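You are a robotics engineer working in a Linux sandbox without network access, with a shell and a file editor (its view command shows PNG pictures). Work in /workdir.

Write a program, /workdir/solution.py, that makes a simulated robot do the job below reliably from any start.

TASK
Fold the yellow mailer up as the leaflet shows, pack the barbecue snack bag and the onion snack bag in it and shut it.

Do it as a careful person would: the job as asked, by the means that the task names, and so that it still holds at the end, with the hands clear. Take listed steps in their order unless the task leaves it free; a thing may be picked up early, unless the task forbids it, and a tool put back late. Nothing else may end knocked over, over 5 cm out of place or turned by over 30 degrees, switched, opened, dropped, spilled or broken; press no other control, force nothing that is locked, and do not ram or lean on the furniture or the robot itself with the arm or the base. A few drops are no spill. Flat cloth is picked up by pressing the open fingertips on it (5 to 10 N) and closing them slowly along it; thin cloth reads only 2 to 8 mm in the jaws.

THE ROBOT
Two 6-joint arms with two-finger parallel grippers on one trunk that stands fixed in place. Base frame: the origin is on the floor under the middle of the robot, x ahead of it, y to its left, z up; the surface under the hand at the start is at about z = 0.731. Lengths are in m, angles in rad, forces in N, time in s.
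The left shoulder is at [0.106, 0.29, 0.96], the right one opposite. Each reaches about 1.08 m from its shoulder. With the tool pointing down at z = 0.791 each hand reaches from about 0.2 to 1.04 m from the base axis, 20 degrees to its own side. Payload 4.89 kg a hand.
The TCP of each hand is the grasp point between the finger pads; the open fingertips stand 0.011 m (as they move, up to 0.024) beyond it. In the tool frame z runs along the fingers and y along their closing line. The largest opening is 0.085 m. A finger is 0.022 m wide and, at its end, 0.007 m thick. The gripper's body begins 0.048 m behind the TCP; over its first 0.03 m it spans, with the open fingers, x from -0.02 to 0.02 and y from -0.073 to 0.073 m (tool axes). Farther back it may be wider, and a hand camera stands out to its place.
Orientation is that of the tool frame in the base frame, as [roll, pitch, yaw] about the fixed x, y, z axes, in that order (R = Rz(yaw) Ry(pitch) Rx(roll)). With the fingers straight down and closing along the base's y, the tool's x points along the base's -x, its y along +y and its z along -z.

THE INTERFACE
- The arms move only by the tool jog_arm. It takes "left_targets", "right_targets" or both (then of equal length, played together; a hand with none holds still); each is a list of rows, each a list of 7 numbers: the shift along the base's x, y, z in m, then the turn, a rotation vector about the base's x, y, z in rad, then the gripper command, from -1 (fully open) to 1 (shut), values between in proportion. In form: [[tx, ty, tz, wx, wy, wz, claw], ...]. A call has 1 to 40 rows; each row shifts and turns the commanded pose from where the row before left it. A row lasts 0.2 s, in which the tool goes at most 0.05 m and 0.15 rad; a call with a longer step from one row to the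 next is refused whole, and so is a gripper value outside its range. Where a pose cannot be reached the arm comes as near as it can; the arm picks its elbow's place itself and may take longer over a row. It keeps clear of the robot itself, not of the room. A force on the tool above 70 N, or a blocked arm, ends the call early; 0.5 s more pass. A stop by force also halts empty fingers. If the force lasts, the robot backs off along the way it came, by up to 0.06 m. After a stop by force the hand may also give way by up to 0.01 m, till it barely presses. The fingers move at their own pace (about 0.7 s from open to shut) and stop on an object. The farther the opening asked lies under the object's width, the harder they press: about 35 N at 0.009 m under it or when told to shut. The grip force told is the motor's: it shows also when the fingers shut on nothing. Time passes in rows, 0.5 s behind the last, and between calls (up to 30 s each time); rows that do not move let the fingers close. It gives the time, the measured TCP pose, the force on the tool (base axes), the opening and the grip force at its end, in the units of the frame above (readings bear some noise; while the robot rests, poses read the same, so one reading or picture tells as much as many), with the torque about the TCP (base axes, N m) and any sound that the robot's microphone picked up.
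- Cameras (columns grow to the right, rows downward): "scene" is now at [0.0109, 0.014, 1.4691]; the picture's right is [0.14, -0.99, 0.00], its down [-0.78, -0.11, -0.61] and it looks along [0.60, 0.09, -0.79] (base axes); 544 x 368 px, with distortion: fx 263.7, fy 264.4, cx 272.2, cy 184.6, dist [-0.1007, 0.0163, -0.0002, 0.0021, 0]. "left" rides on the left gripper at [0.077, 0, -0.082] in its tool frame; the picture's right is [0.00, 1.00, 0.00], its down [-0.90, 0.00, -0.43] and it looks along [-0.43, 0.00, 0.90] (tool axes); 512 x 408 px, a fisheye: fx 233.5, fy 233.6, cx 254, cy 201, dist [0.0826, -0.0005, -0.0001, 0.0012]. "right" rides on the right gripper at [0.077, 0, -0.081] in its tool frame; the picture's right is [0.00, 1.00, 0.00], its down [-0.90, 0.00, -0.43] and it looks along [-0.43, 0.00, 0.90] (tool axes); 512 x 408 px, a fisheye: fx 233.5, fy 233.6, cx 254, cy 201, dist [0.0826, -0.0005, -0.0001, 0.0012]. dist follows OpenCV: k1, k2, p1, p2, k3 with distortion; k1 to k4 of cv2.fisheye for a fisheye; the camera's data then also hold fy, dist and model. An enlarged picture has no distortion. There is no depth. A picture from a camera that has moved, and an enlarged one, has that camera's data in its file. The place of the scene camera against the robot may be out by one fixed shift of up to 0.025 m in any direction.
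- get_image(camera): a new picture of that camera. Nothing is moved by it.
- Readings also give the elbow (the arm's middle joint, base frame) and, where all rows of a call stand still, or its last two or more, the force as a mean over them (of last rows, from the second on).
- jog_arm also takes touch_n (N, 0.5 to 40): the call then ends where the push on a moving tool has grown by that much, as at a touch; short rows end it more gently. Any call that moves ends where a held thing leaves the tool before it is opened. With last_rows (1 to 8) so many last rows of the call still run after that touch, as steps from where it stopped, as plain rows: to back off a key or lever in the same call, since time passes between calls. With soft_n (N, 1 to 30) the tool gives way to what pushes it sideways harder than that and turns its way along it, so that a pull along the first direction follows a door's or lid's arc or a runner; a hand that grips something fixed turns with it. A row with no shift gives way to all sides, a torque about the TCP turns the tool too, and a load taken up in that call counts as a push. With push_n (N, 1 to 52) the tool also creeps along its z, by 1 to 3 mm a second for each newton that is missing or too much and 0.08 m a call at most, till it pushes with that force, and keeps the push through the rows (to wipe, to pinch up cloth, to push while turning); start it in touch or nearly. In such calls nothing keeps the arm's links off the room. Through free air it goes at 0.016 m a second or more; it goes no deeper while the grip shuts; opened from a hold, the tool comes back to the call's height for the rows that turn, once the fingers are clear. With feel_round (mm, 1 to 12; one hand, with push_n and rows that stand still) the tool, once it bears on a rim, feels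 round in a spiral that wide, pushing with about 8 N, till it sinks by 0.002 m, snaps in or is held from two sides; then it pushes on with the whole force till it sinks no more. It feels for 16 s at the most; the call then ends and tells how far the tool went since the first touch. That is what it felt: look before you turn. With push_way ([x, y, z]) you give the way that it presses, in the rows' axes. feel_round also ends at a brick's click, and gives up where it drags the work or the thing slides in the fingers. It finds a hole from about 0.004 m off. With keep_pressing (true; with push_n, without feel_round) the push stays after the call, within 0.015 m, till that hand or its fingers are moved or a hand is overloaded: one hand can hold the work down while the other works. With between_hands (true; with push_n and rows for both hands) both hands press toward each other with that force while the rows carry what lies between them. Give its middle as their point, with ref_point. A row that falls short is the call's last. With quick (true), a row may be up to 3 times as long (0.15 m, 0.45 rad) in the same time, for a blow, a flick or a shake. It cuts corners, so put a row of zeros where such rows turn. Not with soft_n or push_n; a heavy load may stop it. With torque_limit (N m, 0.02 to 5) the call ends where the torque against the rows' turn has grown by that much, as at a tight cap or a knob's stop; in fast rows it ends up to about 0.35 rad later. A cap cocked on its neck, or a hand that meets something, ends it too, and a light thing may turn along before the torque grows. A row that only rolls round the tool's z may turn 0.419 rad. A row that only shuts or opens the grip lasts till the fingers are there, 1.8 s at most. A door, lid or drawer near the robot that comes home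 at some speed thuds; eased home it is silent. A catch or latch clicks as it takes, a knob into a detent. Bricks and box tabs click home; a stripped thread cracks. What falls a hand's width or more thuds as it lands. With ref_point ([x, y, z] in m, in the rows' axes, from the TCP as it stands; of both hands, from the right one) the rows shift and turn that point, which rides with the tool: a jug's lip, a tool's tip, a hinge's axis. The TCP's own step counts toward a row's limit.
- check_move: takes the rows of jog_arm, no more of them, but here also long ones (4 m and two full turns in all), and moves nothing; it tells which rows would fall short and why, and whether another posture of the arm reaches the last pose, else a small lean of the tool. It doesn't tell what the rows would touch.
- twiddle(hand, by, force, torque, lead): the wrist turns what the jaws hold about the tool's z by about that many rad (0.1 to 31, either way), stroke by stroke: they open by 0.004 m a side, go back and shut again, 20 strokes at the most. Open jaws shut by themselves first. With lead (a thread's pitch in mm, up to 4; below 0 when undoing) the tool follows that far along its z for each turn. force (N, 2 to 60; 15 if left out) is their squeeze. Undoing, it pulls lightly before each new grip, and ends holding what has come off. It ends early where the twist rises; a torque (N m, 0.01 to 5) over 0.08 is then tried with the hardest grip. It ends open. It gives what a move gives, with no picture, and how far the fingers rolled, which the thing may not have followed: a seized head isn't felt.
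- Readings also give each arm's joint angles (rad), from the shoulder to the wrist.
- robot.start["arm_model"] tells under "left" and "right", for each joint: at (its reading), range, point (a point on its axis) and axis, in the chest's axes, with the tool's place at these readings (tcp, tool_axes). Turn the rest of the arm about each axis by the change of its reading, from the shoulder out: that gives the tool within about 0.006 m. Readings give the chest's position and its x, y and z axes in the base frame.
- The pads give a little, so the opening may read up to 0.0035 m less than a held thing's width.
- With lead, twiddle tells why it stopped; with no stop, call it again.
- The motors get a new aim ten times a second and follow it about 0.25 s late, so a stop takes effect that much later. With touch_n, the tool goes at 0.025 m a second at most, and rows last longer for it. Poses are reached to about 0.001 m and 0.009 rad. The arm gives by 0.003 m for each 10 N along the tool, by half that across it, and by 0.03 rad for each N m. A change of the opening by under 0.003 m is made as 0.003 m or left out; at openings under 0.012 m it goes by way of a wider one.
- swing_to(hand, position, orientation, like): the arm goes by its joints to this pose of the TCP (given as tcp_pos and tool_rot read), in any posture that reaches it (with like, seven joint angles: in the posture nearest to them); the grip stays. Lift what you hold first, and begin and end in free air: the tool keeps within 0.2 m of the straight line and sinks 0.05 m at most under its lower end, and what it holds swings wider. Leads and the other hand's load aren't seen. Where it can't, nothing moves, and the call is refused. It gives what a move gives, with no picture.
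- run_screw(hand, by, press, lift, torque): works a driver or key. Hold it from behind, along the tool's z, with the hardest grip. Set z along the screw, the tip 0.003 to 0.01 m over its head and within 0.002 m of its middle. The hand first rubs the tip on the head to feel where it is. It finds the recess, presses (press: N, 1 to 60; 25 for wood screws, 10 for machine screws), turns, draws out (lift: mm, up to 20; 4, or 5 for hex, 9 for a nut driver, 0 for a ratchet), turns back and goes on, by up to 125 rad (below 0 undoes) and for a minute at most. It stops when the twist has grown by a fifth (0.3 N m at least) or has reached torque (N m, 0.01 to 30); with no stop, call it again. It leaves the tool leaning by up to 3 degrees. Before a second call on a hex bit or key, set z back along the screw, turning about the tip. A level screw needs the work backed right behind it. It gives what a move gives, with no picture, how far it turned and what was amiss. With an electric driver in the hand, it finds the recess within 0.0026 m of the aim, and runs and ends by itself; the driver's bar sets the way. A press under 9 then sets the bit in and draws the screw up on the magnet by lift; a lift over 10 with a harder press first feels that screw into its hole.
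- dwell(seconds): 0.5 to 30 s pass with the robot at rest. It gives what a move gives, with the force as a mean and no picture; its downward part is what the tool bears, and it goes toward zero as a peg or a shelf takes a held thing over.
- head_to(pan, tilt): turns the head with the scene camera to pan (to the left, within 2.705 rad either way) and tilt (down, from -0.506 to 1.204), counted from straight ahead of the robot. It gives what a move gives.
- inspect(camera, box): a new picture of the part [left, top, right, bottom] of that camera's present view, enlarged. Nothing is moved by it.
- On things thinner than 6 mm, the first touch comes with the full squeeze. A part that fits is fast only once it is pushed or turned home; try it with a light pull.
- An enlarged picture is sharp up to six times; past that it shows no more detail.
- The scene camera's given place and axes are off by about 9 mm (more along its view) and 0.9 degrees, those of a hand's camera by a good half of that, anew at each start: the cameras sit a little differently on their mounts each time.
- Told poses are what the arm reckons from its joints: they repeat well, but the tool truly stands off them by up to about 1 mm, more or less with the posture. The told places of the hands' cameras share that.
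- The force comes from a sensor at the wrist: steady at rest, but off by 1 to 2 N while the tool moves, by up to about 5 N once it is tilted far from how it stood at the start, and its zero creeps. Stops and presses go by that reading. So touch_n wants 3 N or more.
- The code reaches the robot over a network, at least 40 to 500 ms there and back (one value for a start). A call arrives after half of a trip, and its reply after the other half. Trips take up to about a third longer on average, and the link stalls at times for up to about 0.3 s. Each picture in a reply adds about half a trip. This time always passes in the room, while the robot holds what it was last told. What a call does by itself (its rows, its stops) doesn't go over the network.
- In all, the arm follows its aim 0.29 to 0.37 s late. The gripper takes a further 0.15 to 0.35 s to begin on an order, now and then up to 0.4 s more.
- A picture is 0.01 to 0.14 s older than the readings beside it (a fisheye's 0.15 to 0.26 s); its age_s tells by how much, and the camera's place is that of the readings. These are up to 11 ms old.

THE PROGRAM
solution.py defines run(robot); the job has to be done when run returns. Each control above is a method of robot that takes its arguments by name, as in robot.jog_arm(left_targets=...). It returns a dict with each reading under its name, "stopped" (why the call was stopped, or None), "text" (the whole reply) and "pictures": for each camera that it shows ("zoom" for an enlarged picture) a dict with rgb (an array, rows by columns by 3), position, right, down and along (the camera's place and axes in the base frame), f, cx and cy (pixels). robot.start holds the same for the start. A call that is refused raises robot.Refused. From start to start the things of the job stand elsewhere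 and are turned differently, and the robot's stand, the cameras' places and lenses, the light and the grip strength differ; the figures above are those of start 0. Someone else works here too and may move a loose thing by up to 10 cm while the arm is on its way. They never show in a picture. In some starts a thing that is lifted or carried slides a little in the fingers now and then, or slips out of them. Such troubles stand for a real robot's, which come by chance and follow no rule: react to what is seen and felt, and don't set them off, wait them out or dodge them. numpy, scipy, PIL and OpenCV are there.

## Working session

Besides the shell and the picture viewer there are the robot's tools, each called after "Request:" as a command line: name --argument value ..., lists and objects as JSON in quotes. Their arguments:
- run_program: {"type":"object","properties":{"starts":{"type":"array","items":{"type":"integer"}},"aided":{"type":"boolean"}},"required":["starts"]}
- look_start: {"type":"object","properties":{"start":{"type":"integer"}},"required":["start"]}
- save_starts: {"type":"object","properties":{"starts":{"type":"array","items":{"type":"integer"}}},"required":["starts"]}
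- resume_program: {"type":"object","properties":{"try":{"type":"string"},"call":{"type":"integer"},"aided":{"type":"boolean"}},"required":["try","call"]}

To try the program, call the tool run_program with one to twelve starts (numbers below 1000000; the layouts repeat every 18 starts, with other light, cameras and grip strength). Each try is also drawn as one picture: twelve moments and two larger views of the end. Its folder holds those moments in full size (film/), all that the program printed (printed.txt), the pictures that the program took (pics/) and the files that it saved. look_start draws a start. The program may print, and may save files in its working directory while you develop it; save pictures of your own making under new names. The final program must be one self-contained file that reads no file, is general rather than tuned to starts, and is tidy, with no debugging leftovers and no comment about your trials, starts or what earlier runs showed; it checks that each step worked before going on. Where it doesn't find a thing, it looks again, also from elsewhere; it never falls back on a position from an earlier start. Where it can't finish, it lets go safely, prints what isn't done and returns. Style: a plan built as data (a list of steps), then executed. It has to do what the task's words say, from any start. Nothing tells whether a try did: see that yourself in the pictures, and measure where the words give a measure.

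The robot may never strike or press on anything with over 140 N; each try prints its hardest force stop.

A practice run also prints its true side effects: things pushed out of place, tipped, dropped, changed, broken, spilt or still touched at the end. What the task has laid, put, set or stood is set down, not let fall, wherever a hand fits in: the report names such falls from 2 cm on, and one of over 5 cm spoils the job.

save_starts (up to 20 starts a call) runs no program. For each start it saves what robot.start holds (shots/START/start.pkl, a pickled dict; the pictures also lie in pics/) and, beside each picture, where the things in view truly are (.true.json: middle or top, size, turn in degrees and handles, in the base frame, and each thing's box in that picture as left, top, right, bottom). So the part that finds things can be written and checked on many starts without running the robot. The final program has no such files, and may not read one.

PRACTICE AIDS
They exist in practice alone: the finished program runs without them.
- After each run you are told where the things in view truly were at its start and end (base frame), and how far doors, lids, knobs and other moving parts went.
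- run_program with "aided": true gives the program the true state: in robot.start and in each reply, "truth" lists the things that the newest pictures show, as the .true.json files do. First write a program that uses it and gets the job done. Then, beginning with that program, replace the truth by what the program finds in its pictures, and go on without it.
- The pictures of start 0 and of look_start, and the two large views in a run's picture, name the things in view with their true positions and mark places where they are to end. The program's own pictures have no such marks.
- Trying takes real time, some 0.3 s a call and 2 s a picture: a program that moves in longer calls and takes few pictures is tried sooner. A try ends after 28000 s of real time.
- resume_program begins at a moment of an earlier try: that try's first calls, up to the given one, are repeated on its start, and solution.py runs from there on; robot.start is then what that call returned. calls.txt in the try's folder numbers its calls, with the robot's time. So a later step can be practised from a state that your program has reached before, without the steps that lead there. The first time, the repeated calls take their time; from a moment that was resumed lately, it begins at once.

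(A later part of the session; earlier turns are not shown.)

```bash
cd /workdir && ls && wc -l src/*.py && cat src/a_geometry.py
```

```text
build.py
calib.pkl
cam.py
chk.py
close.py
d1.py
d2.py
d3.py
dev.py
dry.py
dry.sh
dry2.py
ed.py
g5.py
kin.py
l1.py
lg.sh
lib0.py
mk.sh
model.py
mont.py
old
p1.py
p2.py
paths.py
pics
runs
shots
solution.py
src
start0
sum.sh
sweeps.pkl
t1.py
t2.py
t3.py
t4.py
t5.py
t6.py
t7.py
t8.py
tables.pkl
top.py
tr.py
truepose.pkl
v1.py
v2.py
v3.py
z_dev.py
  339 src/a_geometry.py
  288 src/b_vision.py
  228 src/c_motions.py
  103 src/d_arms.py
  553 src/e_job.py
   91 src/f_plan.py
 1602 total
"""Folds the yellow mailer, packs the two snack bags in it and shuts it.

Lengths are in metres and angles in degrees. The mailer's frame has its origin under the middle of its
bottom, x to its right and y toward its lid; the table's frame has x along its front edge and y inward.
"""
import re
from collections import namedtuple
from contextlib import suppress
from functools import lru_cache, partial
from itertools import chain, product
from operator import itemgetter

import cv2
import numpy as np
from scipy.spatial.transform import Rotation

HANDS = ('left', 'right')
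SIDE = {-1: 'left', 1: 'right'}


class Trouble(Exception):
    """A step did not go as planned."""


# ---------------------------------------------------------------- geometry

def unit(v):
    v = np.asarray(v, float)
    return v / (np.linalg.norm(v, axis=-1, keepdims=True) + 1e-12)


def pose(p, R=np.eye(3)):
    T = np.eye(4)
    T[:3, :3], T[:3, 3] = R, p
    return T


def inverse(T):
    return pose(-T[:3, 3] @ T[:3, :3], T[:3, :3].T)


def put(T, points):
    return np.asarray(points, float) @ T[:3, :3].T + T[:3, 3]


def turned(axis, angle):
    return cv2.Rodrigues(unit(axis) * np.radians(angle))[0]


def about(point, axis, angle):
    R = turned(axis, angle)
    return pose(point - R @ point, R)


def flat(x, y, yaw=0.0, z=0.0):
    return pose([x, y, z], turned([0, 0, 1], yaw))


def yaw_of(T):
    return np.degrees(np.arctan2(T[1, 0], T[0, 0]))


def difference(A, B):
    """The shift and the rotation vector that lead from pose A to pose B."""
    return B[:3, 3] - A[:3, 3], Rotation.from_matrix(B[:3, :3] @ A[:3, :3].T).as_rotvec()


def blend(A, B, part):
    shift, turn = difference(A, B)
    return pose(A[:3, 3] + shift * part, cv2.Rodrigues(turn * part)[0] @ A[:3, :3])


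def between(keys, step):
    """Rows from key row to key row, their first column at most step apart."""
    rows = [np.array(keys[0], float)]
    for a, b in zip(keys, keys[1:]):
        rows += list(np.linspace(a, b, max(1, int(np.ceil(abs(b[0] - a[0]) / step))) + 1)[1:])
    return rows


def raised(T, height):
    return pose([0, 0, height]) @ T


def backed(T, way):
    return T @ pose([0, 0, -way])


# ---------------------------------------------------------------- the mailer

Panel = namedtuple('Panel', 'parent out crease outline')
CARD = 0.002


def die_cut():
    """The blank's panels: what each hangs on, its way outward, its crease's place and its outline."""
    def panel(parent, out, crease, outline, sx=1, sy=1):
        return Panel(parent, np.array([*out, 0.0]), crease / 1000, np.array(outline) * [sx, sy] / 1000)

    def box(x0, x1, y0, y1):
        return [(x0, y0), (x1, y0), (x1, y1), (x0, y1)]

    def arc(x, y, radius, start, end):
        return [(x + radius * np.cos(a), y + radius * np.sin(a)) for a in np.radians(np.linspace(start, end, 5))]

    ear = [(83.4, 126), (110, 124), (134.5, 109.5), (134.5, 63), (130, 58), (83.4, 57.5)]
    wing = [(77.5, 129), (90, 131), (105, 139), (122, 153), (140, 175), (140, 210), (77.5, 231)]
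    inner = [(162.6, -53.5), (232.5, -50.5), (232.5, 50.5), (162.6, 53.5)]
    flap = [(-73, 238), (73, 238)] + arc(53, 284, 20, 0, 90) + arc(-53, 284, 20, 90, 180)
    panels = {'bottom': panel(None, (0, 0), 0, box(-85.8, 85.8, -56, 56)),
              'front': panel('bottom', (0, -1), 56, box(-83.4, 83.4, -56, -128)[:3] + arc(0, -128, 10, 0, 180) + [(-83.4, -128)]),
              'back': panel('bottom', (0, 1), 56, box(-83.4, 83.4, 56, 128)),
              'lid': panel('back', (0, 1), 128, box(-77.5, 77.5, 128, 238)),
              'flap': panel('lid', (0, 1), 238, flap)}
    for s, side in SIDE.items():
        panels[side + ' front ear'] = panel('front', (s, 0), 83.4, ear, s, -1)
        panels[side + ' back ear'] = panel('back', (s, 0), 83.4, ear, s)
        panels[side + ' outer'] = panel('bottom', (s, 0), 85.8, box(85.8, 157.8, -56, 56), s)
        panels[side + ' top'] = panel(side + ' outer', (s, 0), 157.8, box(157.8, 162.6, -54, 54), s)
        panels[side + ' inner'] = panel(side + ' top', (s, 0), 162.6, inner, s)
        panels[side + ' wing'] = panel('lid', (s, 0), 77.5, wing, s)
    return panels


PANELS = die_cut()


def panel_pose(name, angles):
    """Where the flat panel goes in the mailer's frame at these crease angles."""
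    panel = PANELS[name]
    if panel.parent is None:
        return np.eye(4)
    T = panel_pose(panel.parent, angles)
    if not angles.get(name):
        return T
    return T @ about(panel.out * panel.crease + [0, 0, CARD / 2], [panel.out[1], -panel.out[0], 0], angles[name])


def riders(name):
    """The panel and all that hang on it."""
    return [name] + [rider for other, panel in PANELS.items() if panel.parent == name for rider in riders(other)]


@lru_cache(None)
def panel_rim(name):
    """Points all round the flat panel, and which of them lie on a cut edge."""
    outline = PANELS[name].outline
    rim = np.vstack([np.linspace(a, b, int(np.linalg.norm(b - a) / 0.004) + 1, endpoint=False)
                     for a, b in zip(outline, np.roll(outline, -1, 0))])
    creased = [abs(rim @ panel.out[:2] - panel.crease) < 0.004 for other, panel in PANELS.items() if name in (other, panel.parent)]
    return np.c_[rim, np.full(len(rim), CARD / 2)], ~np.any(creased, 0)


def place_of(state):
    """A thing's pose. Its state is a dict: its shape, x, y, z, yaw and whatever else the shape takes."""
    return flat(state['x'], state['y'], state['yaw'], state['z'])


def mailer_shape(state):
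    """A shape gives, for each flat part, its pose, its outline and its thickness."""
    M = place_of(state)
    return {name: (M @ panel_pose(name, state), panel.outline, CARD) for name, panel in PANELS.items()}


# ---------------------------------------------------------------- the bags and their holder

BAG = (0.064, 0.026, 0.098)
PLATE = (0.09, 0.124, 0.018)
POCKET = (0.075, 0.037, 0.048)
POCKET_Y = 0.033


def rectangle(width, height):
    return np.array([(-1, -1), (1, -1), (1, 1), (-1, 1)]) * [width / 2, height / 2]


def block(name, T, size):
    """The top and the sides of a block that stands at T."""
    faces = {name: (T @ pose([0, 0, size[2]]), rectangle(*size[:2]), 0)}
    for i in range(4):
        side = flat(0, 0, 90 * i) @ pose([0, size[1 - i % 2] / 2, size[2] / 2], turned([1, 0, 0], 90))
        faces[f'{name} {i}'] = (T @ side, rectangle(size[i % 2], size[2]), 0)
    return faces


def pillow(name, T):
    """Slices through a bag whose middle is at T and whose faces look along z."""
    return {f'{name} {level}': (T @ pose([0, 0, level * BAG[1] / 2]), rectangle(BAG[0], BAG[2]) * (1 - 0.55 * level ** 2), 0)
            for level in (-0.9, -0.6, -0.3, 0, 0.3, 0.6, 0.9)}


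def pocket_pose(state, s):
    """The upright frame of the bag in pocket s, leaning as the bag does."""
    return place_of(state) @ flat(0, s * POCKET_Y) @ about([0, 0, 0.033], [1, 0, 0], state.get(('lean', s), 0))


def holder_shape(state):
    H = place_of(state)
    faces = block('plate', H, PLATE)
    for s in (-1, 1):
        faces.update(block(f'pocket {s}', H @ flat(0, s * POCKET_Y), POCKET))
    for s in state['filled']:
        faces.update(pillow(f'bag {s}', pocket_pose(state, s) @ pose([0, 0, PLATE[2] + BAG[2] / 2], turned([1, 0, 0], 90))))
    return faces


def lying_bag_shape(state):
    return pillow('bag', raised(place_of(state), BAG[1] / 2))


# ---------------------------------------------------------------- hands and arms

def axes(z, x):
    z = unit(z)
    x = unit(x - z * (z @ x))
    return np.column_stack([x, np.cross(z, x), z])


def tool(lean_x=0, lean_y=0, camera=-90):
    """Tool axes with the wrist leaning toward +x and +y, and the camera on the given bearing."""
    lean_x, lean_y, camera = np.radians([lean_x, lean_y, camera])
    return axes([-np.tan(lean_x), -np.tan(lean_y), -1], [np.cos(camera), np.sin(camera), 0])


def tip_length(width):
    """How far the fingertips stand beyond the TCP at this opening."""
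    return np.sqrt(0.0575 ** 2 - (width / 2 - 0.0057) ** 2) - 0.0335


def finger(point, R, width=0.0, side=0):
    """The TCP pose with one fingertip (side 0: the middle of both) at the point."""
    return pose(point - R @ [0, side * (width / 2 + 0.0037), tip_length(width)], R)


def half_finger(direction, R, side):
    return abs(direction @ R[:, 0]) * 0.011 + abs(direction @ R[:, 1]) * (0.0037 if side else 0.0075)


def against(P, u, v, R, width=0.0, side=0):
    """The TCP pose with the fingertip on the outer face of the panel placed at P."""
    normal = -P[:3, 2]
    return finger(put(P, [u, v, 0]) + normal * half_finger(normal, R, side), R, width, side)


def under(P, u, v, out, R, depth):
    """The TCP pose with the shut fingers depth beyond the edge point (u, v), under the panel placed at P."""
    normal, along = -P[:3, 2], R[:, 2]
    if along @ normal <= 0:
        return against(P, u - out[0] * depth, v - out[1] * depth, R)
    away = unit(np.cross(np.cross(P[:3, :2] @ out, normal), along))
    away *= np.sign(away @ normal)
    return finger(put(P, [u, v, 0]) + along * depth + away * half_finger(away, R, 0), R)


def handed(T, s):
    """A tool pose meant for the mailer's right side, for side s."""
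    return T if s > 0 else np.diag([-1.0, 1, 1, 1]) @ T @ np.diag([1.0, -1, 1, 1])


def arm_posture(hand, poses):
    """For each tool pose, the six joint angles and the arm's course from the shoulder to the gripper."""
    mirror = np.array([1, -1 if hand == 'left' else 1, 1])
    x, z, tcp = (poses[:, :3, i] * mirror for i in (0, 2, 3))
    base, up, upper, fore = np.array([0.06, -0.42, 0.96]), np.array([0, 0, 1.0]), 0.425, 0.392

    def dot(a, b):
        return (a * b).sum(-1, keepdims=True)

    wrist = tcp - 0.242 * z
    dx, dy = (wrist - base)[:, :1], (wrist - base)[:, 1:2]
    pan = np.arctan2(dy, dx) - np.arcsin(np.minimum(1, 0.134 / np.hypot(dx, dy)))
    ahead = np.hstack([np.cos(pan), np.sin(pan), 0 * pan])
    across = np.cross(up, ahead)
    pitch = np.arctan2(-dot(z, ahead), -dot(z, up))
    link = np.cos(pitch) * ahead - np.sin(pitch) * up
    knuckle = wrist - 0.1 * link
    far, high = dot(knuckle - base, ahead), dot(knuckle - base, up)
    bend = np.arccos(np.clip((far ** 2 + high ** 2 - upper ** 2 - fore ** 2) / (2 * upper * fore), -1, 1))
    lift = np.arctan2(far, high) - np.arctan2(fore * np.sin(bend), upper + fore * np.cos(bend))
    elbow = base + upper * (np.sin(lift) * ahead + np.cos(lift) * up)
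    joints = [pan, lift, bend, lift + bend - pitch, np.arccos(np.clip(dot(z, across), -1, 1)),
              np.arctan2(dot(np.cross(x, link), z), -dot(link, x))]
    course = [base + 0.138 * across, elbow + 0.138 * across, elbow + 0.007 * across,
              knuckle - 0.127 * across, knuckle, wrist, tcp - 0.1 * z]
    return np.hstack(joints), np.stack(course, 1) * mirror


def joint_room(hand, poses):
    """About how far each tool pose lies inside the arm's reach."""
    joints, course = arm_posture(hand, poses)
    low, high = np.array([-2.9, -1.6, -9, -1.1, 0.2, -3.0]), np.array([2.9, 1.9, 2.8, 4.7, 2.92, 3.0])
    stretch = np.linalg.norm(course[:, 4] - course[:, 0], axis=1)
    return np.minimum(0.2 * np.minimum(joints - low, high - joints).min(1), 0.812 - stretch)


def detour(hand, A, B):
    """The full turn, if any, that takes the wrist round the other way from A to B, to keep it off its stop."""
    rolls = arm_posture(hand, np.array([blend(A, B, part) for part in np.linspace(0, 1, 7)]))[0][:, 5]
    return np.round(np.diff(rolls) / (2 * np.pi)).sum() * (360 if hand == 'right' else -360)


def hand_balls(poses, width):
    """For each tool pose, balls (x, y, z, radius) that cover the gripper."""
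    tip = tip_length(width)
    balls = [(0, 0, -0.085, 0.047), (0.055, 0, -0.095, 0.025), (0.083, 0, -0.094, 0.027), (-0.045, 0, -0.098, 0.028)]
    for s in (-1, 1):
        balls += [(0, s * (width / 2 + out), tip - back, radius) for out, back, radius in
                  ((0.004, 0.012, 0.012), (0.004, 0.027, 0.013), (0.015, 0.046, 0.022))]
        balls.append((0, s * (0.034 + width / 5), -0.055, 0.024))
    balls = np.array(balls)
    placed = np.c_[balls[:, :3], np.ones(len(balls))] @ poses.transpose(0, 2, 1)
    placed[..., 3] = balls[:, 3]
    return placed


def arm_balls(hand, poses):
    """For each tool pose, balls that cover the arm up to its gripper."""
    radii, counts = (0.075, 0.075, 0.068, 0.055, 0.058, 0.058, 0.045), (8, 2, 8, 3, 2, 4)
    course = np.dstack([arm_posture(hand, poses)[1], np.tile(radii, (len(poses), 1))])
    return np.hstack([np.linspace(course[:, i], course[:, i + 1], n, endpoint=False, axis=1) for i, n in enumerate(counts)])


def body_balls(hand, poses, width=0.04):
    return np.hstack([arm_balls(hand, poses), hand_balls(poses, width)])


def gaps(these, those):
    """For each pose, the least gap between two sets of balls."""
    apart = np.linalg.norm(these[:, :, None, :3] - those[:, None, :, :3], axis=-1)
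    return (apart - these[:, :, None, 3] - those[:, None, :, 3]).min((1, 2))


def trunk_room(balls):
    """How far an arm keeps from the robot's crossbeam, its camera mast and its own shoulder."""
    x, y, z, radius = np.moveaxis(balls[:, 8:], -1, 0)
    beam, mast = np.hypot(np.maximum(x - 0.173, 0), np.maximum(z - 0.806, 0)), np.hypot(x + 0.09, y) - 0.033
    return min((np.minimum(beam, mast) - radius).min(), gaps(balls[:, :7], balls[:, 18:]).min() - 0.012)
```

```bash
cd /workdir && cat src/b_vision.py
```

```text
# ---------------------------------------------------------------- pictures

def mount_keys(camera):
    return [(camera, i) for i in range(6)]


def sample(image, pixels):
    """The image's values at these pixels."""
    at = pixels.reshape(-1, 2).astype(np.float32)
    padded = np.resize(at, (-(-len(at) // 1024), 1024, 2))
    values = cv2.remap(image, padded, None, cv2.INTER_LINEAR, borderMode=cv2.BORDER_REPLICATE)
    return values.reshape(-1, *image.shape[2:])[:len(at)].reshape(pixels.shape[:-1] + image.shape[2:])


def plane_grid(T, x0, x1, y0, y1, step):
    """Points of the plane z = 0 of the frame T: x along the columns, y along the rows."""
    x, y = np.meshgrid(np.arange(x0, x1, step), np.arange(y0, y1, step))
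    return put(T, np.stack([x, y, 0 * x], -1))


def warmth(rgb):
    """Red over blue: low on the grey table, in light or shade, and high on card, wood and snacks."""
    return np.log((rgb[..., 0] + 6) / (rgb[..., 2] + 6))


class View:
    """A picture, its camera, the parts of the robot that may hide things in it, and the table's frame."""

    def __init__(self, camera, picture, balls, table=None):
        self.camera, self.data, self.balls, self.table = camera, picture, balls, table
        self.rgb = np.asarray(picture['rgb'], np.float32)
        self.told = pose(picture['position'], np.column_stack([picture[k] for k in ('right', 'down', 'along')]))
        self.grey = np.median(warmth(self.rgb))

    def place(self, state):
        """The camera's pose, put right by what is known of its mount."""
        error = np.array([state.get(key, 0.0) for key in mount_keys(self.camera)])
        return self.told @ pose(error[:3], cv2.Rodrigues(np.radians(error[3:]))[0])

    def pixels(self, points, state):
        x, y, z = np.moveaxis(put(inverse(self.place(state)), points), -1, 0)
        data, k = self.data, self.data.get('dist')
        if data.get('model') == 'fisheye':
            r = np.hypot(x, y) + 1e-12
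            a = np.arctan2(r, z)
            scale = a * np.polyval([*k[3::-1], 1], a * a) / r
            x, y = x * scale, y * scale
        else:
            x, y = x / np.maximum(z, 0.01), y / np.maximum(z, 0.01)
            if k is not None:
                r2 = x * x + y * y
                scale = np.polyval([k[4], k[1], k[0], 1], np.minimum(r2, 2.5))
                x, y = (x * scale + 2 * k[2] * x * y + k[3] * (r2 + 2 * x * x),
                        y * scale + k[2] * (r2 + 2 * y * y) + 2 * k[3] * x * y)
        return np.stack([data['cx'] + data['f'] * x - 0.5, data['cy'] + data.get('fy', data['f']) * y - 0.5], -1)

    def shows(self, points, state):
        """Which of the points lie in the picture, with no part of the robot before them."""
        eye = self.place(state)
        rays = points - eye[:3, 3]
        far, rays = np.linalg.norm(rays, axis=-1), unit(rays)
        at = self.pixels(points, state)
        shown = (at > 3).all(-1) & (at < np.array(self.rgb.shape[1::-1]) - 4).all(-1) & (rays @ eye[:3, 2] > 0.55)
        for ball in self.balls:
            middle = ball[:3] - eye[:3, 3]
            if np.linalg.norm(middle) > ball[3] + 0.02:
                along = np.clip(rays @ middle, 0, far)
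                shown &= middle @ middle - 2 * along * (rays @ middle) + along ** 2 > ball[3] ** 2
        return shown

    def colours(self, points, state):
        return sample(self.rgb, self.pixels(points, state))

    def table_warmth(self, state):
        """The warmth of the bits of table that the picture shows beside the thing."""
        grid = plane_grid(self.table, -0.4, 0.5, 0.04, 0.42, 0.01)
        return warmth(self.colours(grid, state))[self.shows(grid, state) & ~self.covers(grid, state)]

    def overhangs(self, points, state):
        """Which of the points are seen against the floor before the table."""
        if self.table is None:
            return np.zeros(len(points), bool)
        eye, points = (put(inverse(self.table), p) for p in (self.place(state)[:3, 3], points))
        return (points[:, 2] < eye[2]) & (points[:, 1] * eye[2] < eye[1] * points[:, 2])

    def warm(self, rgb, state):
        """From 0 for the table's colour to 1 for the thing's."""
        return np.clip((warmth(rgb) - self.grey) / state['contrast'] * 2 - 0.5, 0, 1)

    def covers(self, points, state):
        """Which of the points have the thing in their line of sight."""
        faces = [self.pixels(put(T, outline), state) for _, T, outline in shown_faces(state, self.place(state)[:3, 3])]
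        mask = cv2.dilate(filled(self.rgb.shape[:2], faces), np.ones((5, 5)))
        return sample(mask, self.pixels(points, state)) > 0

    def scale(self, point, state):
        """Pixels to the metre at that point."""
        return self.data['f'] / np.linalg.norm(point - self.place(state)[:3, 3], axis=-1)


# ---------------------------------------------------------------- finding things

def shown_faces(state, eye):
    """For each part of a thing: its name, its pose and the outline of its face toward the eye."""
    for name, (T, outline, thickness) in state['shape'](state).items():
        face = thickness if (eye - T[:3, 3]) @ T[:3, 2] > 0 else 0.0
        yield name, T, np.c_[outline, np.full(len(outline), face)]


def filled(shape, polygons):
    mask = np.zeros(shape, np.uint8)
    for polygon in polygons:
        cv2.fillPoly(mask, [np.round(np.clip(polygon, -9999, 9999) * 16).astype(np.int32)], 1, shift=4)
    return mask


def search(view, state, span, yaws, others=(), allowed=None):
    """The place within span at which the thing's shape best covers warm colour, and how well it does."""
    step = 0.004
    eye, middle = view.place(state)[:3, 3], place_of(state)[:3, 3]
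    shadows = {}
    for yaw in yaws:
        corners = [put(T, outline) - eye for _, T, outline in shown_faces({**state, 'yaw': yaw}, eye)]
        shadows[yaw] = [(eye + rays * (middle[2] - eye[2]) / rays[:, 2:] - middle)[:, :2] / step for rays in corners]
    half, span = min(150, 8 + int(max(abs(np.vstack(s)).max() for s in shadows.values()))), int(span / step)
    grid = plane_grid(pose(middle), *np.array([-span - half, span + half + 0.5] * 2) * step, step)
    shown = view.shows(grid, state)
    for other in others:
        shown &= ~view.covers(grid, other)
    warm = ((2 * view.warm(view.colours(grid, state), state) - 1) * shown).astype(np.float32)
    places = grid[half:-half, half:-half]
    mask = None if allowed is None else allowed(places).astype(np.uint8)
    found = []
    for yaw in yaws:
        shape = filled((2 * half + 1,) * 2, [shadow + half for shadow in shadows[yaw]])
        pattern = (2.0 * shape - cv2.dilate(shape, np.ones((11, 11)))).astype(np.float32)
        _, score, _, at = cv2.minMaxLoc(cv2.matchTemplate(warm, pattern, cv2.TM_CCORR), mask)
        found.append((score / abs(pattern).sum(), yaw, *places[at[::-1]][:2]))
    score, yaw, x, y = max(found)
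    return {**state, 'x': x, 'y': y, 'yaw': yaw}, score


def outline_marks(view, state):
    """Points on a thing's silhouette: their parts, their places on these, their pixels and normals."""
    names, spots, points, ahead, polygons = [], [], [], [], []
    for name, T, outline in shown_faces(state, view.place(state)[:3, 3]):
        ring = []
        for a, b in zip(outline, np.roll(outline, -1, 0)):
            n = int(np.linalg.norm(b - a) / 0.005) + 1
            along = a + (b - a) * (np.arange(n)[:, None] + 0.5) / n
            ring += [a, *along]
            names += [name] * n
            spots.append(along)
            points.append(put(T, along))
            ahead.append(put(T, along + unit(b - a) * 0.001))
        polygons.append(view.pixels(put(T, ring), state))
    spots, points, ahead = np.vstack(spots), np.vstack(points), np.vstack(ahead)
    at = view.pixels(points, state)
    normals = unit((view.pixels(ahead, state) - at)[:, ::-1] * [1, -1])
    mask = filled(view.rgb.shape[:2], polygons).astype(np.float32)
    aside = normals[:, None] * np.array([2, 3.5, 5])[:, None]
    plus, minus = (sample(mask, at[:, None] + s * aside).mean(1) for s in (1, -1))
    keep = (abs(plus - minus) > 0.9) & view.shows(points, state) & ~view.overhangs(points, state)
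    normals *= np.sign(minus - plus)[:, None]
    return np.array(names)[keep], spots[keep], at[keep], normals[keep], view.scale(points[keep], state)


def warm_edges(view, at, normals, reach, state):
    """How many pixels out from each mark the warm colour ends (nan where it does not)."""
    steps = np.arange(-np.ceil(reach.max()) - 4, np.ceil(reach.max()) + 4.1, 0.5)
    lines = at[:, None] + steps[:, None] * normals[:, None]
    beside = (normals[:, ::-1] * [1, -1])[:, None]
    rgb = np.mean([sample(view.rgb, lines + k * beside) for k in (-1, 0, 1)], 0)
    drop = cv2.filter2D(view.warm(rgb, state), -1, np.array([[1.0] * 6 + [0] * 3 + [-1.0] * 6]) / 6)
    best = np.argmax(drop * (1 - 0.4 * (steps / reach[:, None]) ** 2) * (abs(steps) <= reach[:, None]), 1)
    rows = np.arange(len(at))
    excess = rgb[..., 0] - np.exp(view.grey) * rgb[..., 2]
    slope = np.maximum(-np.gradient(excess, axis=1), 0) ** 2 * (abs(steps - steps[best][:, None]) <= 2.5)
    return np.where(drop[rows, best] > 0.4, slope @ steps / (slope.sum(1) + 1e-9), np.nan)


def solve(misses, state, start, spreads):
    """One robust Gauss-Newton step on the keys of spreads, which hold them near their values in start."""
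    keys, spread = list(spreads), np.array(list(spreads.values()), float)
    miss = misses(state)
    slopes = np.column_stack([(misses({**state, k: state.get(k, 0.0) + 1e-3 * spreads[k]}) - miss) / 1e-3 for k in keys])
    strayed = np.array([state.get(k, 0.0) - start.get(k, 0.0) for k in keys]) / spread
    step = np.zeros(len(keys))
    for _ in range(4):
        weighted = slopes.T / (1 + (miss + slopes @ step) ** 2)
        step = -np.linalg.solve(weighted @ slopes + np.eye(len(keys)), weighted @ miss + strayed)
    return {**state, **{k: state.get(k, 0.0) + d for k, d in zip(keys, step * spread)}}


def fit(views, state, spreads, reaches=(0.02, 0.014, 0.009, 0.006, 0.004, 0.003)):
    """Fits the keys of spreads to the thing's edges; also tells, mark by mark, whether they fit."""
    start = state
    for reach in reaches:
        seen, fits = [], []
        for view in views:
            parts, spots, at, normals, scale = outline_marks(view, state)
            if len(at):
                offsets = warm_edges(view, at, normals, np.maximum(reach * scale, 2.5), state)
                ok = np.isfinite(offsets)
                seen.append((view, parts[ok], spots[ok], (at + offsets[:, None] * normals)[ok],
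                             (normals / np.maximum(0.2 * reach * scale, 0.5)[:, None])[ok]))
                fits += list(abs(np.nan_to_num(offsets, nan=99)) < np.maximum(0.0025 * scale, 1.2))

        def misses(trial):
            shape = trial['shape'](trial)
            out = [np.zeros(0)]
            for view, parts, spots, edges, normals in seen:
                points = np.zeros_like(spots)
                for name in set(parts):
                    points[parts == name] = put(shape[name][0], spots[parts == name])
                out.append(((view.pixels(points, trial) - edges) * normals).sum(1))
            return np.concatenate(out)

        state = solve(misses, state, start, spreads)
    return state, np.array(fits, bool)


def hidden(points, eye, shape):
    """Which of the points lie behind a part of the shape."""
    behind = np.zeros(len(points), bool)
    for T, outline, _ in shape.values():
        start, ends = put(inverse(T), eye), put(inverse(T), points)
        crossings = (start + (ends - start) * start[2] / (start[2] - ends[:, 2:] + 1e-12))[:, :2]
        inside = ((crossings > outline.min(0)) & (crossings < outline.max(0))).all(1)
        behind |= inside & (ends[:, 2] * np.sign(start[2]) < -0.004)
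    return behind


def edge_strength(view, state, shape, name):
    """For the points in sight on a panel's cut edges: from 0 on plain colour to 1 on a sharp line."""
    rim, cut = panel_rim(name)
    points = put(shape[name][0], rim)
    at = view.pixels(points, state)
    along = unit(np.roll(at, -1, 0) - np.roll(at, 1, 0))
    lines = at[:, None] + np.arange(-2, 2.1)[:, None] * (along[:, ::-1] * [1, -1])[:, None]
    light = np.log(np.array([sample(view.rgb, lines + k * along[:, None]) for k in (-2, 0, 2)]) + 20)
    sharp = np.ptp(light.mean(0), axis=1).max(1) - np.ptp(light.mean(2), axis=0).max(1)
    return np.clip(sharp / 0.15, 0, 1)[cut & view.shows(points, state) & ~hidden(points, view.place(state)[:3, 3], shape)]


def misfits(view, state):
    """How many marks on a thing's silhouette have no edge near them."""
    _, _, at, normals, scale = outline_marks(view, state)
    return np.isnan(warm_edges(view, at, normals, np.maximum(0.004 * scale, 2.5), state)).sum() if len(at) else 0


def crease_angle(views, state, name):
    """The angle at which the silhouette, and the cut edges of a panel and its riders, best match the pictures."""
    # The lid stops at the rim, and there it hides all its cut edges.
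    angles, edged = (np.arange(-24, 91, 3), []) if name == 'lid' else (np.arange(-24, 121, 3), riders(name))

    def match(trial):
        shape = mailer_shape(trial)
        return sum(sum((edge_strength(view, state, shape, panel) - 0.5).sum() for panel in edged)
                   - 0.6 * misfits(view, trial) for view in views)

    matches = np.array([match({**state, name: angle}) for angle in angles])
    weights = np.exp((matches - matches.max()) / 6) * (abs(angles - angles[matches.argmax()]) < 10)
    return fit(views, {**state, name: np.average(angles, weights=weights)}, {name: 2}, (0.012, 0.006, 0.003))[0][name]


def find_table(view, state, near=None):
    """The table's frame, from the step in brightness at its front edge."""
    def steps(frame, y0, y1, pitch):
        ys, xs = np.arange(y0, y1, pitch), np.arange(-0.3, 0.3, 0.01)
        grid = put(frame, np.stack(np.meshgrid(xs, ys, 0), -1)[:, :, 0])
        shown, light = view.shows(grid, state), np.log(view.colours(grid, state)[..., 2] + 6)
        rise = np.clip(light[2:] - light[:-2], -0.3, 0.3) * (shown[2:] & shown[:-2])
        return ys[1:-1], rise.sum(1) / np.maximum(shown[1:-1].sum(1), 20)

    if near is None:
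        frames, band = [place_of({**state, 'yaw': yaw}) for yaw in np.arange(-130, -50, 0.5)], (-0.4, 0, 0.004)
    else:
        frames, band = [near @ flat(0, 0, turn) for turn in np.arange(-3, 3, 0.1)], (-0.07, 0.07, 0.002)
    frame = max(frames, key=lambda frame: (np.maximum(steps(frame, *band)[1], 0) ** 3).sum())
    ys, rise = steps(frame, *band)
    # The top's front face gives two steps; the edge is the inner one.
    peaks = (rise > 0.3 * rise.max()) & (rise >= np.roll(rise, 1)) & (abs(ys - ys[rise.argmax()]) < 0.025)
    if rise.max() < 0.08:
        raise Trouble("the table's edge is not to be seen")
    return frame @ flat(0, ys[peaks].max())
```

```bash
cd /workdir && cat src/c_motions.py src/d_arms.py
```

```text
# ---------------------------------------------------------------- motions, in the mailer's frame
# Each function takes the crease angles and gives a list of moves, the first of them through free air.
# Card springs back, so a panel is folded well past its goal and kept there for some seconds.

Move = namedtuple('Move', 'paths widths speed wait press holds', defaults=[{}, 0.2, 0, 0, False])


def move(hand, path=(), width=None, **how):
    """A move of one hand. At its end it may wait, press down with a force, or have to hold something."""
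    widths = {} if width is None else {hand: np.atleast_1d(width)}
    return Move({hand: np.reshape(path, (-1, 4, 4))}, widths, **how)


def together(first, second):
    return first._replace(paths={**first.paths, **second.paths}, widths={**first.widths, **second.widths})


def on_side(s, *motions):
    """Motions written for work on the right side, for side s."""
    other = dict(zip(HANDS, HANDS[::s]))

    def mirrored(motion, angles):
        angles = {re.sub('left|right', lambda side: other[side[0]], name): angles[name] for name in PANELS if name in angles}
        return [m._replace(paths={other[hand]: handed(path, s) for hand, path in m.paths.items()},
                           widths={other[hand]: widths for hand, widths in m.widths.items()}) for m in motion(angles)]

    return [partial(mirrored, motion) for motion in motions]


def pin(hand, T, width, force, via):
    return [move(hand, [*via, backed(raised(T, 0.008), 0.035)], width), move(hand, raised(T, 0.008), speed=0.08),
            move(hand, raised(T, -0.004), speed=0.03, press=force)]


def grasp(hand, T, width, way, via=()):
    return [move(hand, [*via, backed(T, way)], width), move(hand, T, speed=0.12), move(hand, width=0, wait=0.4, holds=True)]


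def release(hand, T, way):
    return [move(hand, width=0.036, wait=0.4), move(hand, backed(T, way))]


def overfold(hand, place, keys, back_to, way, via=()):
    """Pushes a small panel through the key rows (its angle first), and lets it spring back."""
    rows = between(keys, 12)
    path = [place(*row) for row in rows]
    home = [T for T, row in zip(path, rows) if row[0] > back_to][::-1]
    return [move(hand, [*via, backed(path[0], way)], 0), move(hand, path[0], speed=0.15),
            move(hand, path, speed=0.1, wait=5), move(hand, [*home, backed(home[-1], way)])]


FRONT_PIN = finger([-0.04, 0.068, 0.005], tool(-30, 0, 180), 0.05)
BACK_PIN = finger([-0.146, -0.015, 0.007], tool(-36, 0, 180), 0.05)
RIM_PIN = finger([0.0903, -0.012, 0.0714], tool(35, 0, 0), 0.04)


def pin_for_front(angles):
    return pin('left', FRONT_PIN, 0.05, 18, [raised(FRONT_PIN, 0.12)])


def raise_front(angles):
    """Lifts the front wall where it overhangs the table."""
    R = tool(20, -28, 0)
    lifting = [under(panel_pose('front', {'front': a}), 0.055, -0.128, (0, -1), R, 0.02) for a in range(0, 61, 6)]
    pushing = [against(panel_pose('front', {'front': a}), 0.05, -0.108, R) for a in np.linspace(66, 156, 12)]
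    outside = pose([0, -0.022, 0]) @ lifting[0]
    return [move('right', [raised(outside, 0.14), raised(outside, 0.06)], 0), move('right', outside, speed=0.07),
            move('right', lifting, speed=0.08), move('right', pushing, speed=0.1, wait=6),
            move('right', [*pushing[:0:-1], backed(pushing[1], 0.1)]), move('left', backed(FRONT_PIN, 0.16))]


def pin_for_back(angles):
    return pin('right', BACK_PIN, 0.05, 18, [raised(BACK_PIN, 0.12)])


def raise_back(angles):
    """Lifts the tuck flap where it overhangs the table, and works down the lid to the back wall."""
    def lifting(a, depth):
        return under(panel_pose('back', {'back': a}), -0.04, 0.304, (0, 1), tool(20, 30 + a * 24 / 35, 75), depth)

    def pushing(a, u, v, *lean):
        return against(panel_pose('back', {'back': a}), u, v, tool(*lean))

    keys = [(40, -0.04, 0.271, 20, 54, 75), (50, -0.035, 0.251, 18, 54, 76), (65, -0.03, 0.206, 15, 52, 78),
            (80, -0.03, 0.156, 12, 50, 80), (92, -0.03, 0.114, 10, 45, 82), (150, -0.03, 0.11, 5, 25, 86)]
    home = [pushing(*row) for row in between([keys[-1], (74, -0.03, 0.112, 10, 48, 82)], 8)]
    outside, inside = (raised(lifting(0, depth), -0.004) for depth in (-0.02, 0.026))
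    return [move('left', [raised(outside, 0.14), raised(outside, 0.05)], 0), move('left', [outside, inside], speed=0.07),
            move('left', [lifting(a, 0.026 + a * 0.0001) for a in range(0, 36, 5)], speed=0.1),
            move('left', [pushing(*row) for row in between(keys, 4)], speed=0.1, wait=6),
            move('left', [*home, backed(home[-1], 0.1), finger([0, 0.25, 0.25], tool(0, 30, 100))]),
            move('right', raised(BACK_PIN, 0.13))]


def front_grip(angle, x, lean, camera):
    return panel_pose('front', {'front': angle - 90}) @ finger([x, -0.056, 0.036], tool(lean, 0, camera))


def hold_front(angles):
    T = front_grip(angles['front'], -0.035, -25, 180)
    return grasp('left', T, 0.045, 0.07, [backed(T, 0.15)]) + [move('left', front_grip(87, -0.035, -25, 180), speed=0.05)]


def fold_front_ear(angles):
    def place(a, u, *lean):
        return against(panel_pose('right front ear', {'front': 86, 'right front ear': a}), u, -0.098, tool(*lean))

    keys = [(-30, 0.1214, 20, -20, 0), (0, 0.1214, 20, -20, 0), (90, 0.1214, 25, 0, -10), (148, 0.1194, 25, 12, -20)]
    return overfold('right', place, keys, 65, 0.12) + release('left', front_grip(87, -0.035, -25, 180), 0.13)


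def lid_grip(angle, height):
    return panel_pose('back', {'back': angle - 90}) @ finger([-0.058, 0.056, height], tool(-50, 0, 180))


def hold_lid(angles, height=0.15):
    """Takes the lid by its left wing and sets it upright."""
    upright = [lid_grip(a, height) for a in np.linspace(angles['back'], 90, 4)]
    return grasp('left', upright[0], 0.06, 0.09, [backed(upright[0], 0.12)]) + [move('left', upright, speed=0.08)]


def fold_back_ear(angles):
    def place(a, u, v, *lean):
        return against(panel_pose('right back ear', {'back': 89, 'right back ear': a}), u, v, tool(*lean))

    keys = [(-25, 0.1224, 0.096, 45, 10, 0), (0, 0.1224, 0.096, 45, 6, 0), (45, 0.1224, 0.098, 44, -12, -5),
            (90, 0.1214, 0.101, 35, -19, -25), (125, 0.1204, 0.102, 26, -20, -45), (153, 0.1184, 0.102, 18, -24, -60)]
    return overfold('right', place, keys, 65, 0.1) + release('left', lid_grip(90, 0.15), 0.12)


def roll_side(angles):
    """Tips the mailer to get under its side panel, rolls that over the ears and presses its tabs home."""
    def panel(a, rolled=0):
        return panel_pose('right inner', {'right outer': a, 'right top': rolled / 2, 'right inner': rolled / 2})

    def lifting(a):
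        return under(panel(a), 0.2325, 0, (1, 0), tool(33), 0.022)

    def pushing(a, rolled, u, lean):
        return against(panel(a, rolled), u, -0.008, tool(lean), 0.055, 1)

    def astride(width, z):
        return finger([0.0875 - width / 2, -0.004, z], tool(), width)

    heel = -0.0858 if angles.get('left outer', 0) > 45 else -0.2325
    level = lid_grip(90, 0.15)
    tipped = about([heel, 0, 0], [0, -1, 0], np.degrees(0.045 / (0.2325 - heel))) @ level
    outside, aside = pose([0.035, 0, 0]) @ lifting(12), finger([0.17, -0.03, 0.17], tool(15))
    widths = np.linspace(0.051, 0.007, 12)
    rolling = [move('right', raised(outside, 0.12), 0), move('left', tipped, speed=0.06, holds=True),
               move('right', outside, speed=0.08), move('right', lifting(12), speed=0.07),
               together(move('right', lifting(20), speed=0.07), move('left', level)),
               move('right', [lifting(a) for a in range(25, 51, 5)], speed=0.1),
               move('right', pushing(64, 0, 0.205, 33), 0.055, speed=0.03),
               move('right', [pushing(*row) for row in between([(64, 0, 0.205, 33), (90, 0, 0.2, 28)], 5)], speed=0.1),
               move('right', [pushing(90, *row) for row in between([(0, 0.2, 28), (90, 0.205, 0)], 8)], speed=0.08)]
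    if angles.get('right outer', 0) > 70 and angles['right top'] + angles['right inner'] > 140:
        rolling = [move('right', [aside, astride(0.055, 0.12)], 0.055)]
    return [*rolling, move('right', [astride(0.055, 0.066), astride(0.055, 0.025)], speed=0.06),
            move('right', [astride(width, 0.025) for width in widths], widths),
            move('right', width=0, wait=1.6), move('right', width=0.025),
            move('right', astride(0.008, 0.085)), move('right', width=0),
            move('right', astride(0.008, 0.07), speed=0.025, wait=0.4, press=13),
            move('right', [astride(0.008, 0.11), aside]), *release('left', level, 0.12)]


def wing_place(a, u, v, *lean):
    return against(panel_pose('right wing', {'back': 90, 'right wing': a}), u, v, tool(*lean))


def hold_lid_low(angles):
    return hold_lid(angles, 0.135)


def fold_first_wing(angles):
    keys = [(-25, 0.1235, 0.19, 20, 5), (0, 0.1235, 0.19, 20, 3), (90, 0.1235, 0.19, 20, -12), (156, 0.1215, 0.19, 15, -24)]
    return overfold('right', wing_place, keys, 65, 0.1) + release('left', lid_grip(90, 0.135), 0.12)


def fold_flap(angles):
    def place(a):
        return against(panel_pose('flap', {'back': 90, 'flap': a}), 0.025, 0.284, tool(22))

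    via = [finger([0.1, 0.02, 0.29], tool(22))]
    return overfold('right', place, [(-20,), (118,)], 50, 0.055, via) + release('left', lid_grip(90, 0.135), 0.12)


def flap_grip(angle):
    R = axes([-0.64, -0.77, 0], [0.77, -0.64, 0])
    return panel_pose('flap', {'back': 90, 'flap': angle}) @ finger([0.03, 0.272, 0.001], R)


def hold_flap(angles):
    via = [finger([0.12, -0.04, 0.27], tool(40, -30, -45))]
    return grasp('right', flap_grip(angles['flap']), 0.035, 0.08, via)


def fold_second_wing(angles):
    keys = [(-25, 0.1235, 0.184, 30, 5, -90), (0, 0.1235, 0.184, 30, 0, -90), (45, 0.1235, 0.184, 38, -15, -75),
            (90, 0.1235, 0.184, 42, -32, -60), (125, 0.1225, 0.184, 42, -45, -55), (157, 0.1215, 0.184, 36, -52, -60)]
    return (overfold('left', lambda *row: handed(wing_place(*row), -1), keys, 65, 0.1)
            + release('right', flap_grip(angles['flap']), 0.1))


def pin_rim(angles):
    return pin('right', RIM_PIN, 0.04, 11, [finger([0.18, -0.07, 0.2], tool(35, -10, 0)), backed(RIM_PIN, 0.08)])


def shut_lid(angles):
    """One finger leads the lid down while the other keeps the flap bent, till that is behind the front wall."""
    def on_lid(a, v, lean, width):
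        R = tool(0, -lean, 180)
        point = put(panel_pose('lid', {'back': 90, 'lid': a}), [-0.015, v, 0])
        return finger(point - R[:, 1] * width / 2, R, width)

    def astride(a, width=0.046, flap=116):
        short = width * np.cos(np.radians(180 - flap - 0.73 * a)) / np.sin(np.radians(flap))
        return a, 0.2395 - short, 0.27 * a, width

    leading = [on_lid(*astride(a)) for a in np.linspace(0, 63, 16)]
    opening = np.linspace(astride(63), (67, 0.191, 14, 0.075), 7)
    pressing = [on_lid(*row) for row in between([opening[-1], (91, 0.196, 0, 0.075)], 6)]
    return [move('left', [finger([-0.17, 0, 0.29], tool(-10, 0, -150)), raised(leading[0], 0.09)], 0.046),
            move('left', leading, speed=0.05), move('left', [on_lid(*row) for row in opening], opening[:, 3], speed=0.05),
            move('left', pressing, speed=0.025, press=5), move('left', wait=4),
            move('left', raised(pressing[-1], 0.08), speed=0.08), move('right', backed(RIM_PIN, 0.1))]


# ---------------------------------------------------------------- the robot

class Arms:
    """Turns moves into rows, and keeps the readings."""

    def __init__(self, robot):
        self.robot, self.reading = robot, robot.start
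        self.aim = {hand: self.measured(hand) for hand in HANDS}
        self.width = {hand: self.reading[hand + '_width'] for hand in HANDS}
        self.clicks = 0

    def measured(self, hand):
        return pose(self.reading[hand + '_tcp_pos'], Rotation.from_euler('xyz', self.reading[hand + '_tool_rot']).as_matrix())

    def miss(self, hand):
        return np.linalg.norm(difference(self.aim[hand], self.measured(hand))[0])

    def force(self, hand):
        return np.array(self.reading[hand + '_force'])

    def holds(self, hand):
        return self.reading[hand + '_gripper_force'] > 2.5 and self.reading[hand + '_width'] > 0.0008

    def call(self, control, **arguments):
        try:
            reply = getattr(self.robot, control)(**arguments)
        except self.robot.Refused as refusal:
            raise Trouble(f'{control} was refused: {refusal}')
        if 'left_tcp_pos' in reply:
            self.reading = reply
        self.clicks += sum(line.count('click') for line in reply['text'].split('\n') if 'heard' in line)
        return reply

    def view(self, camera, box, table):
        if box is None:
            picture = self.call('get_image', camera=camera)['pictures'][camera]
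        else:
            picture = self.call('inspect', camera=camera, box=[int(b) for b in box])['pictures']['zoom']
        balls = [body_balls(hand, self.measured(hand)[None], self.reading[hand + '_width'])[0] for hand in HANDS]
        return View(camera, picture, np.vstack(balls), table)

    def track(self, motion, frame):
        """The pose and the opening of each moving hand, row by row."""
        track = {hand: [] for hand in motion.paths}
        now = dict(self.aim)
        for i in range(max(1, *map(len, motion.paths.values()))):
            goal = {hand: frame @ path[min(i, len(path) - 1)] if len(path) else now[hand] for hand, path in motion.paths.items()}
            extra = {hand: detour(hand, now[hand], goal[hand]) for hand in goal}
            ways = [np.linalg.norm(difference(now[hand], goal[hand]), axis=1) + [0, np.radians(abs(extra[hand]))] for hand in goal]
            count = max(1, int(np.ceil(np.max(np.divide(ways, [motion.speed, 0.7])) / 0.2)))
            for hand in goal:
                widths = motion.widths.get(hand, [self.width[hand]])
                track[hand] += [(blend(now[hand], goal[hand], part) @ flat(0, 0, extra[hand] * part), widths[min(i, len(widths) - 1)])
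                                for part in np.arange(1, count + 1) / count]
            now.update(goal)
        return {hand: rows + rows[-1:] * round(motion.wait / 0.2) for hand, rows in track.items()}

    def follow(self, track, **options):
        """Runs a track. Tells whether a touch ended it."""
        while any(track.values()):
            targets = {}
            for hand, rows in track.items():
                targets[hand + '_targets'] = []
                for T, self.width[hand] in rows[:40]:
                    claw = np.clip(1 - self.width[hand] / 0.0425, -1, 1)
                    targets[hand + '_targets'].append([float(v) for v in np.r_[(*difference(self.aim[hand], T), claw)]])
                    self.aim[hand] = T
            reply = self.call('jog_arm', **targets, **options)
            astray = max(map(self.miss, track)) > 0.012
            if reply['stopped'] or astray:
                self.settle(track)
            done = 40
            if reply['stopped'] and 'held thing' in reply['text']:
                # Springy card that leaves a finger ends a call, too; what a hand really holds is checked elsewhere.
                row = re.search(r'in row (\d+)', reply['text'])
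                done = max(1, int(row.group(1)) - 1) if row else 1
                track = {hand: rows[:done] + self.way_back(hand, rows[done:] or rows[-1:]) for hand, rows in track.items()}
            elif reply['stopped'] and 'touch_n' in options:
                return True
            elif reply['stopped'] or astray:
                raise Trouble(f"an arm fell short of its way ({reply['stopped'] or 'out of reach'})")
            track = {hand: rows[done:] for hand, rows in track.items()}
        return False

    def settle(self, hands):
        """Takes the measured poses as the aims, as the robot does after a stop."""
        self.aim.update({hand: self.measured(hand) for hand in hands})

    def press(self, hand, force):
        """Sinks or lifts the hand by millimetres till it bears down with that force."""
        for _ in range(4):
            missing = force - self.force(hand)[2]
            if abs(missing) < 2.5:
                return
            self.follow(self.track(move(hand, raised(self.aim[hand], -min(missing / 2800, 0.0025)), wait=0.4), np.eye(4)))
        if abs(force - self.force(hand)[2]) > 6:
            raise Trouble('the fingers find nothing to press on')

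    def way_back(self, hand, rows):
        """Rows from where a stop left the hand onto the rest of its track."""
        return [(blend(self.aim[hand], rows[0][0], part), rows[0][1]) for part in (0.25, 0.5, 0.75)] + rows
```

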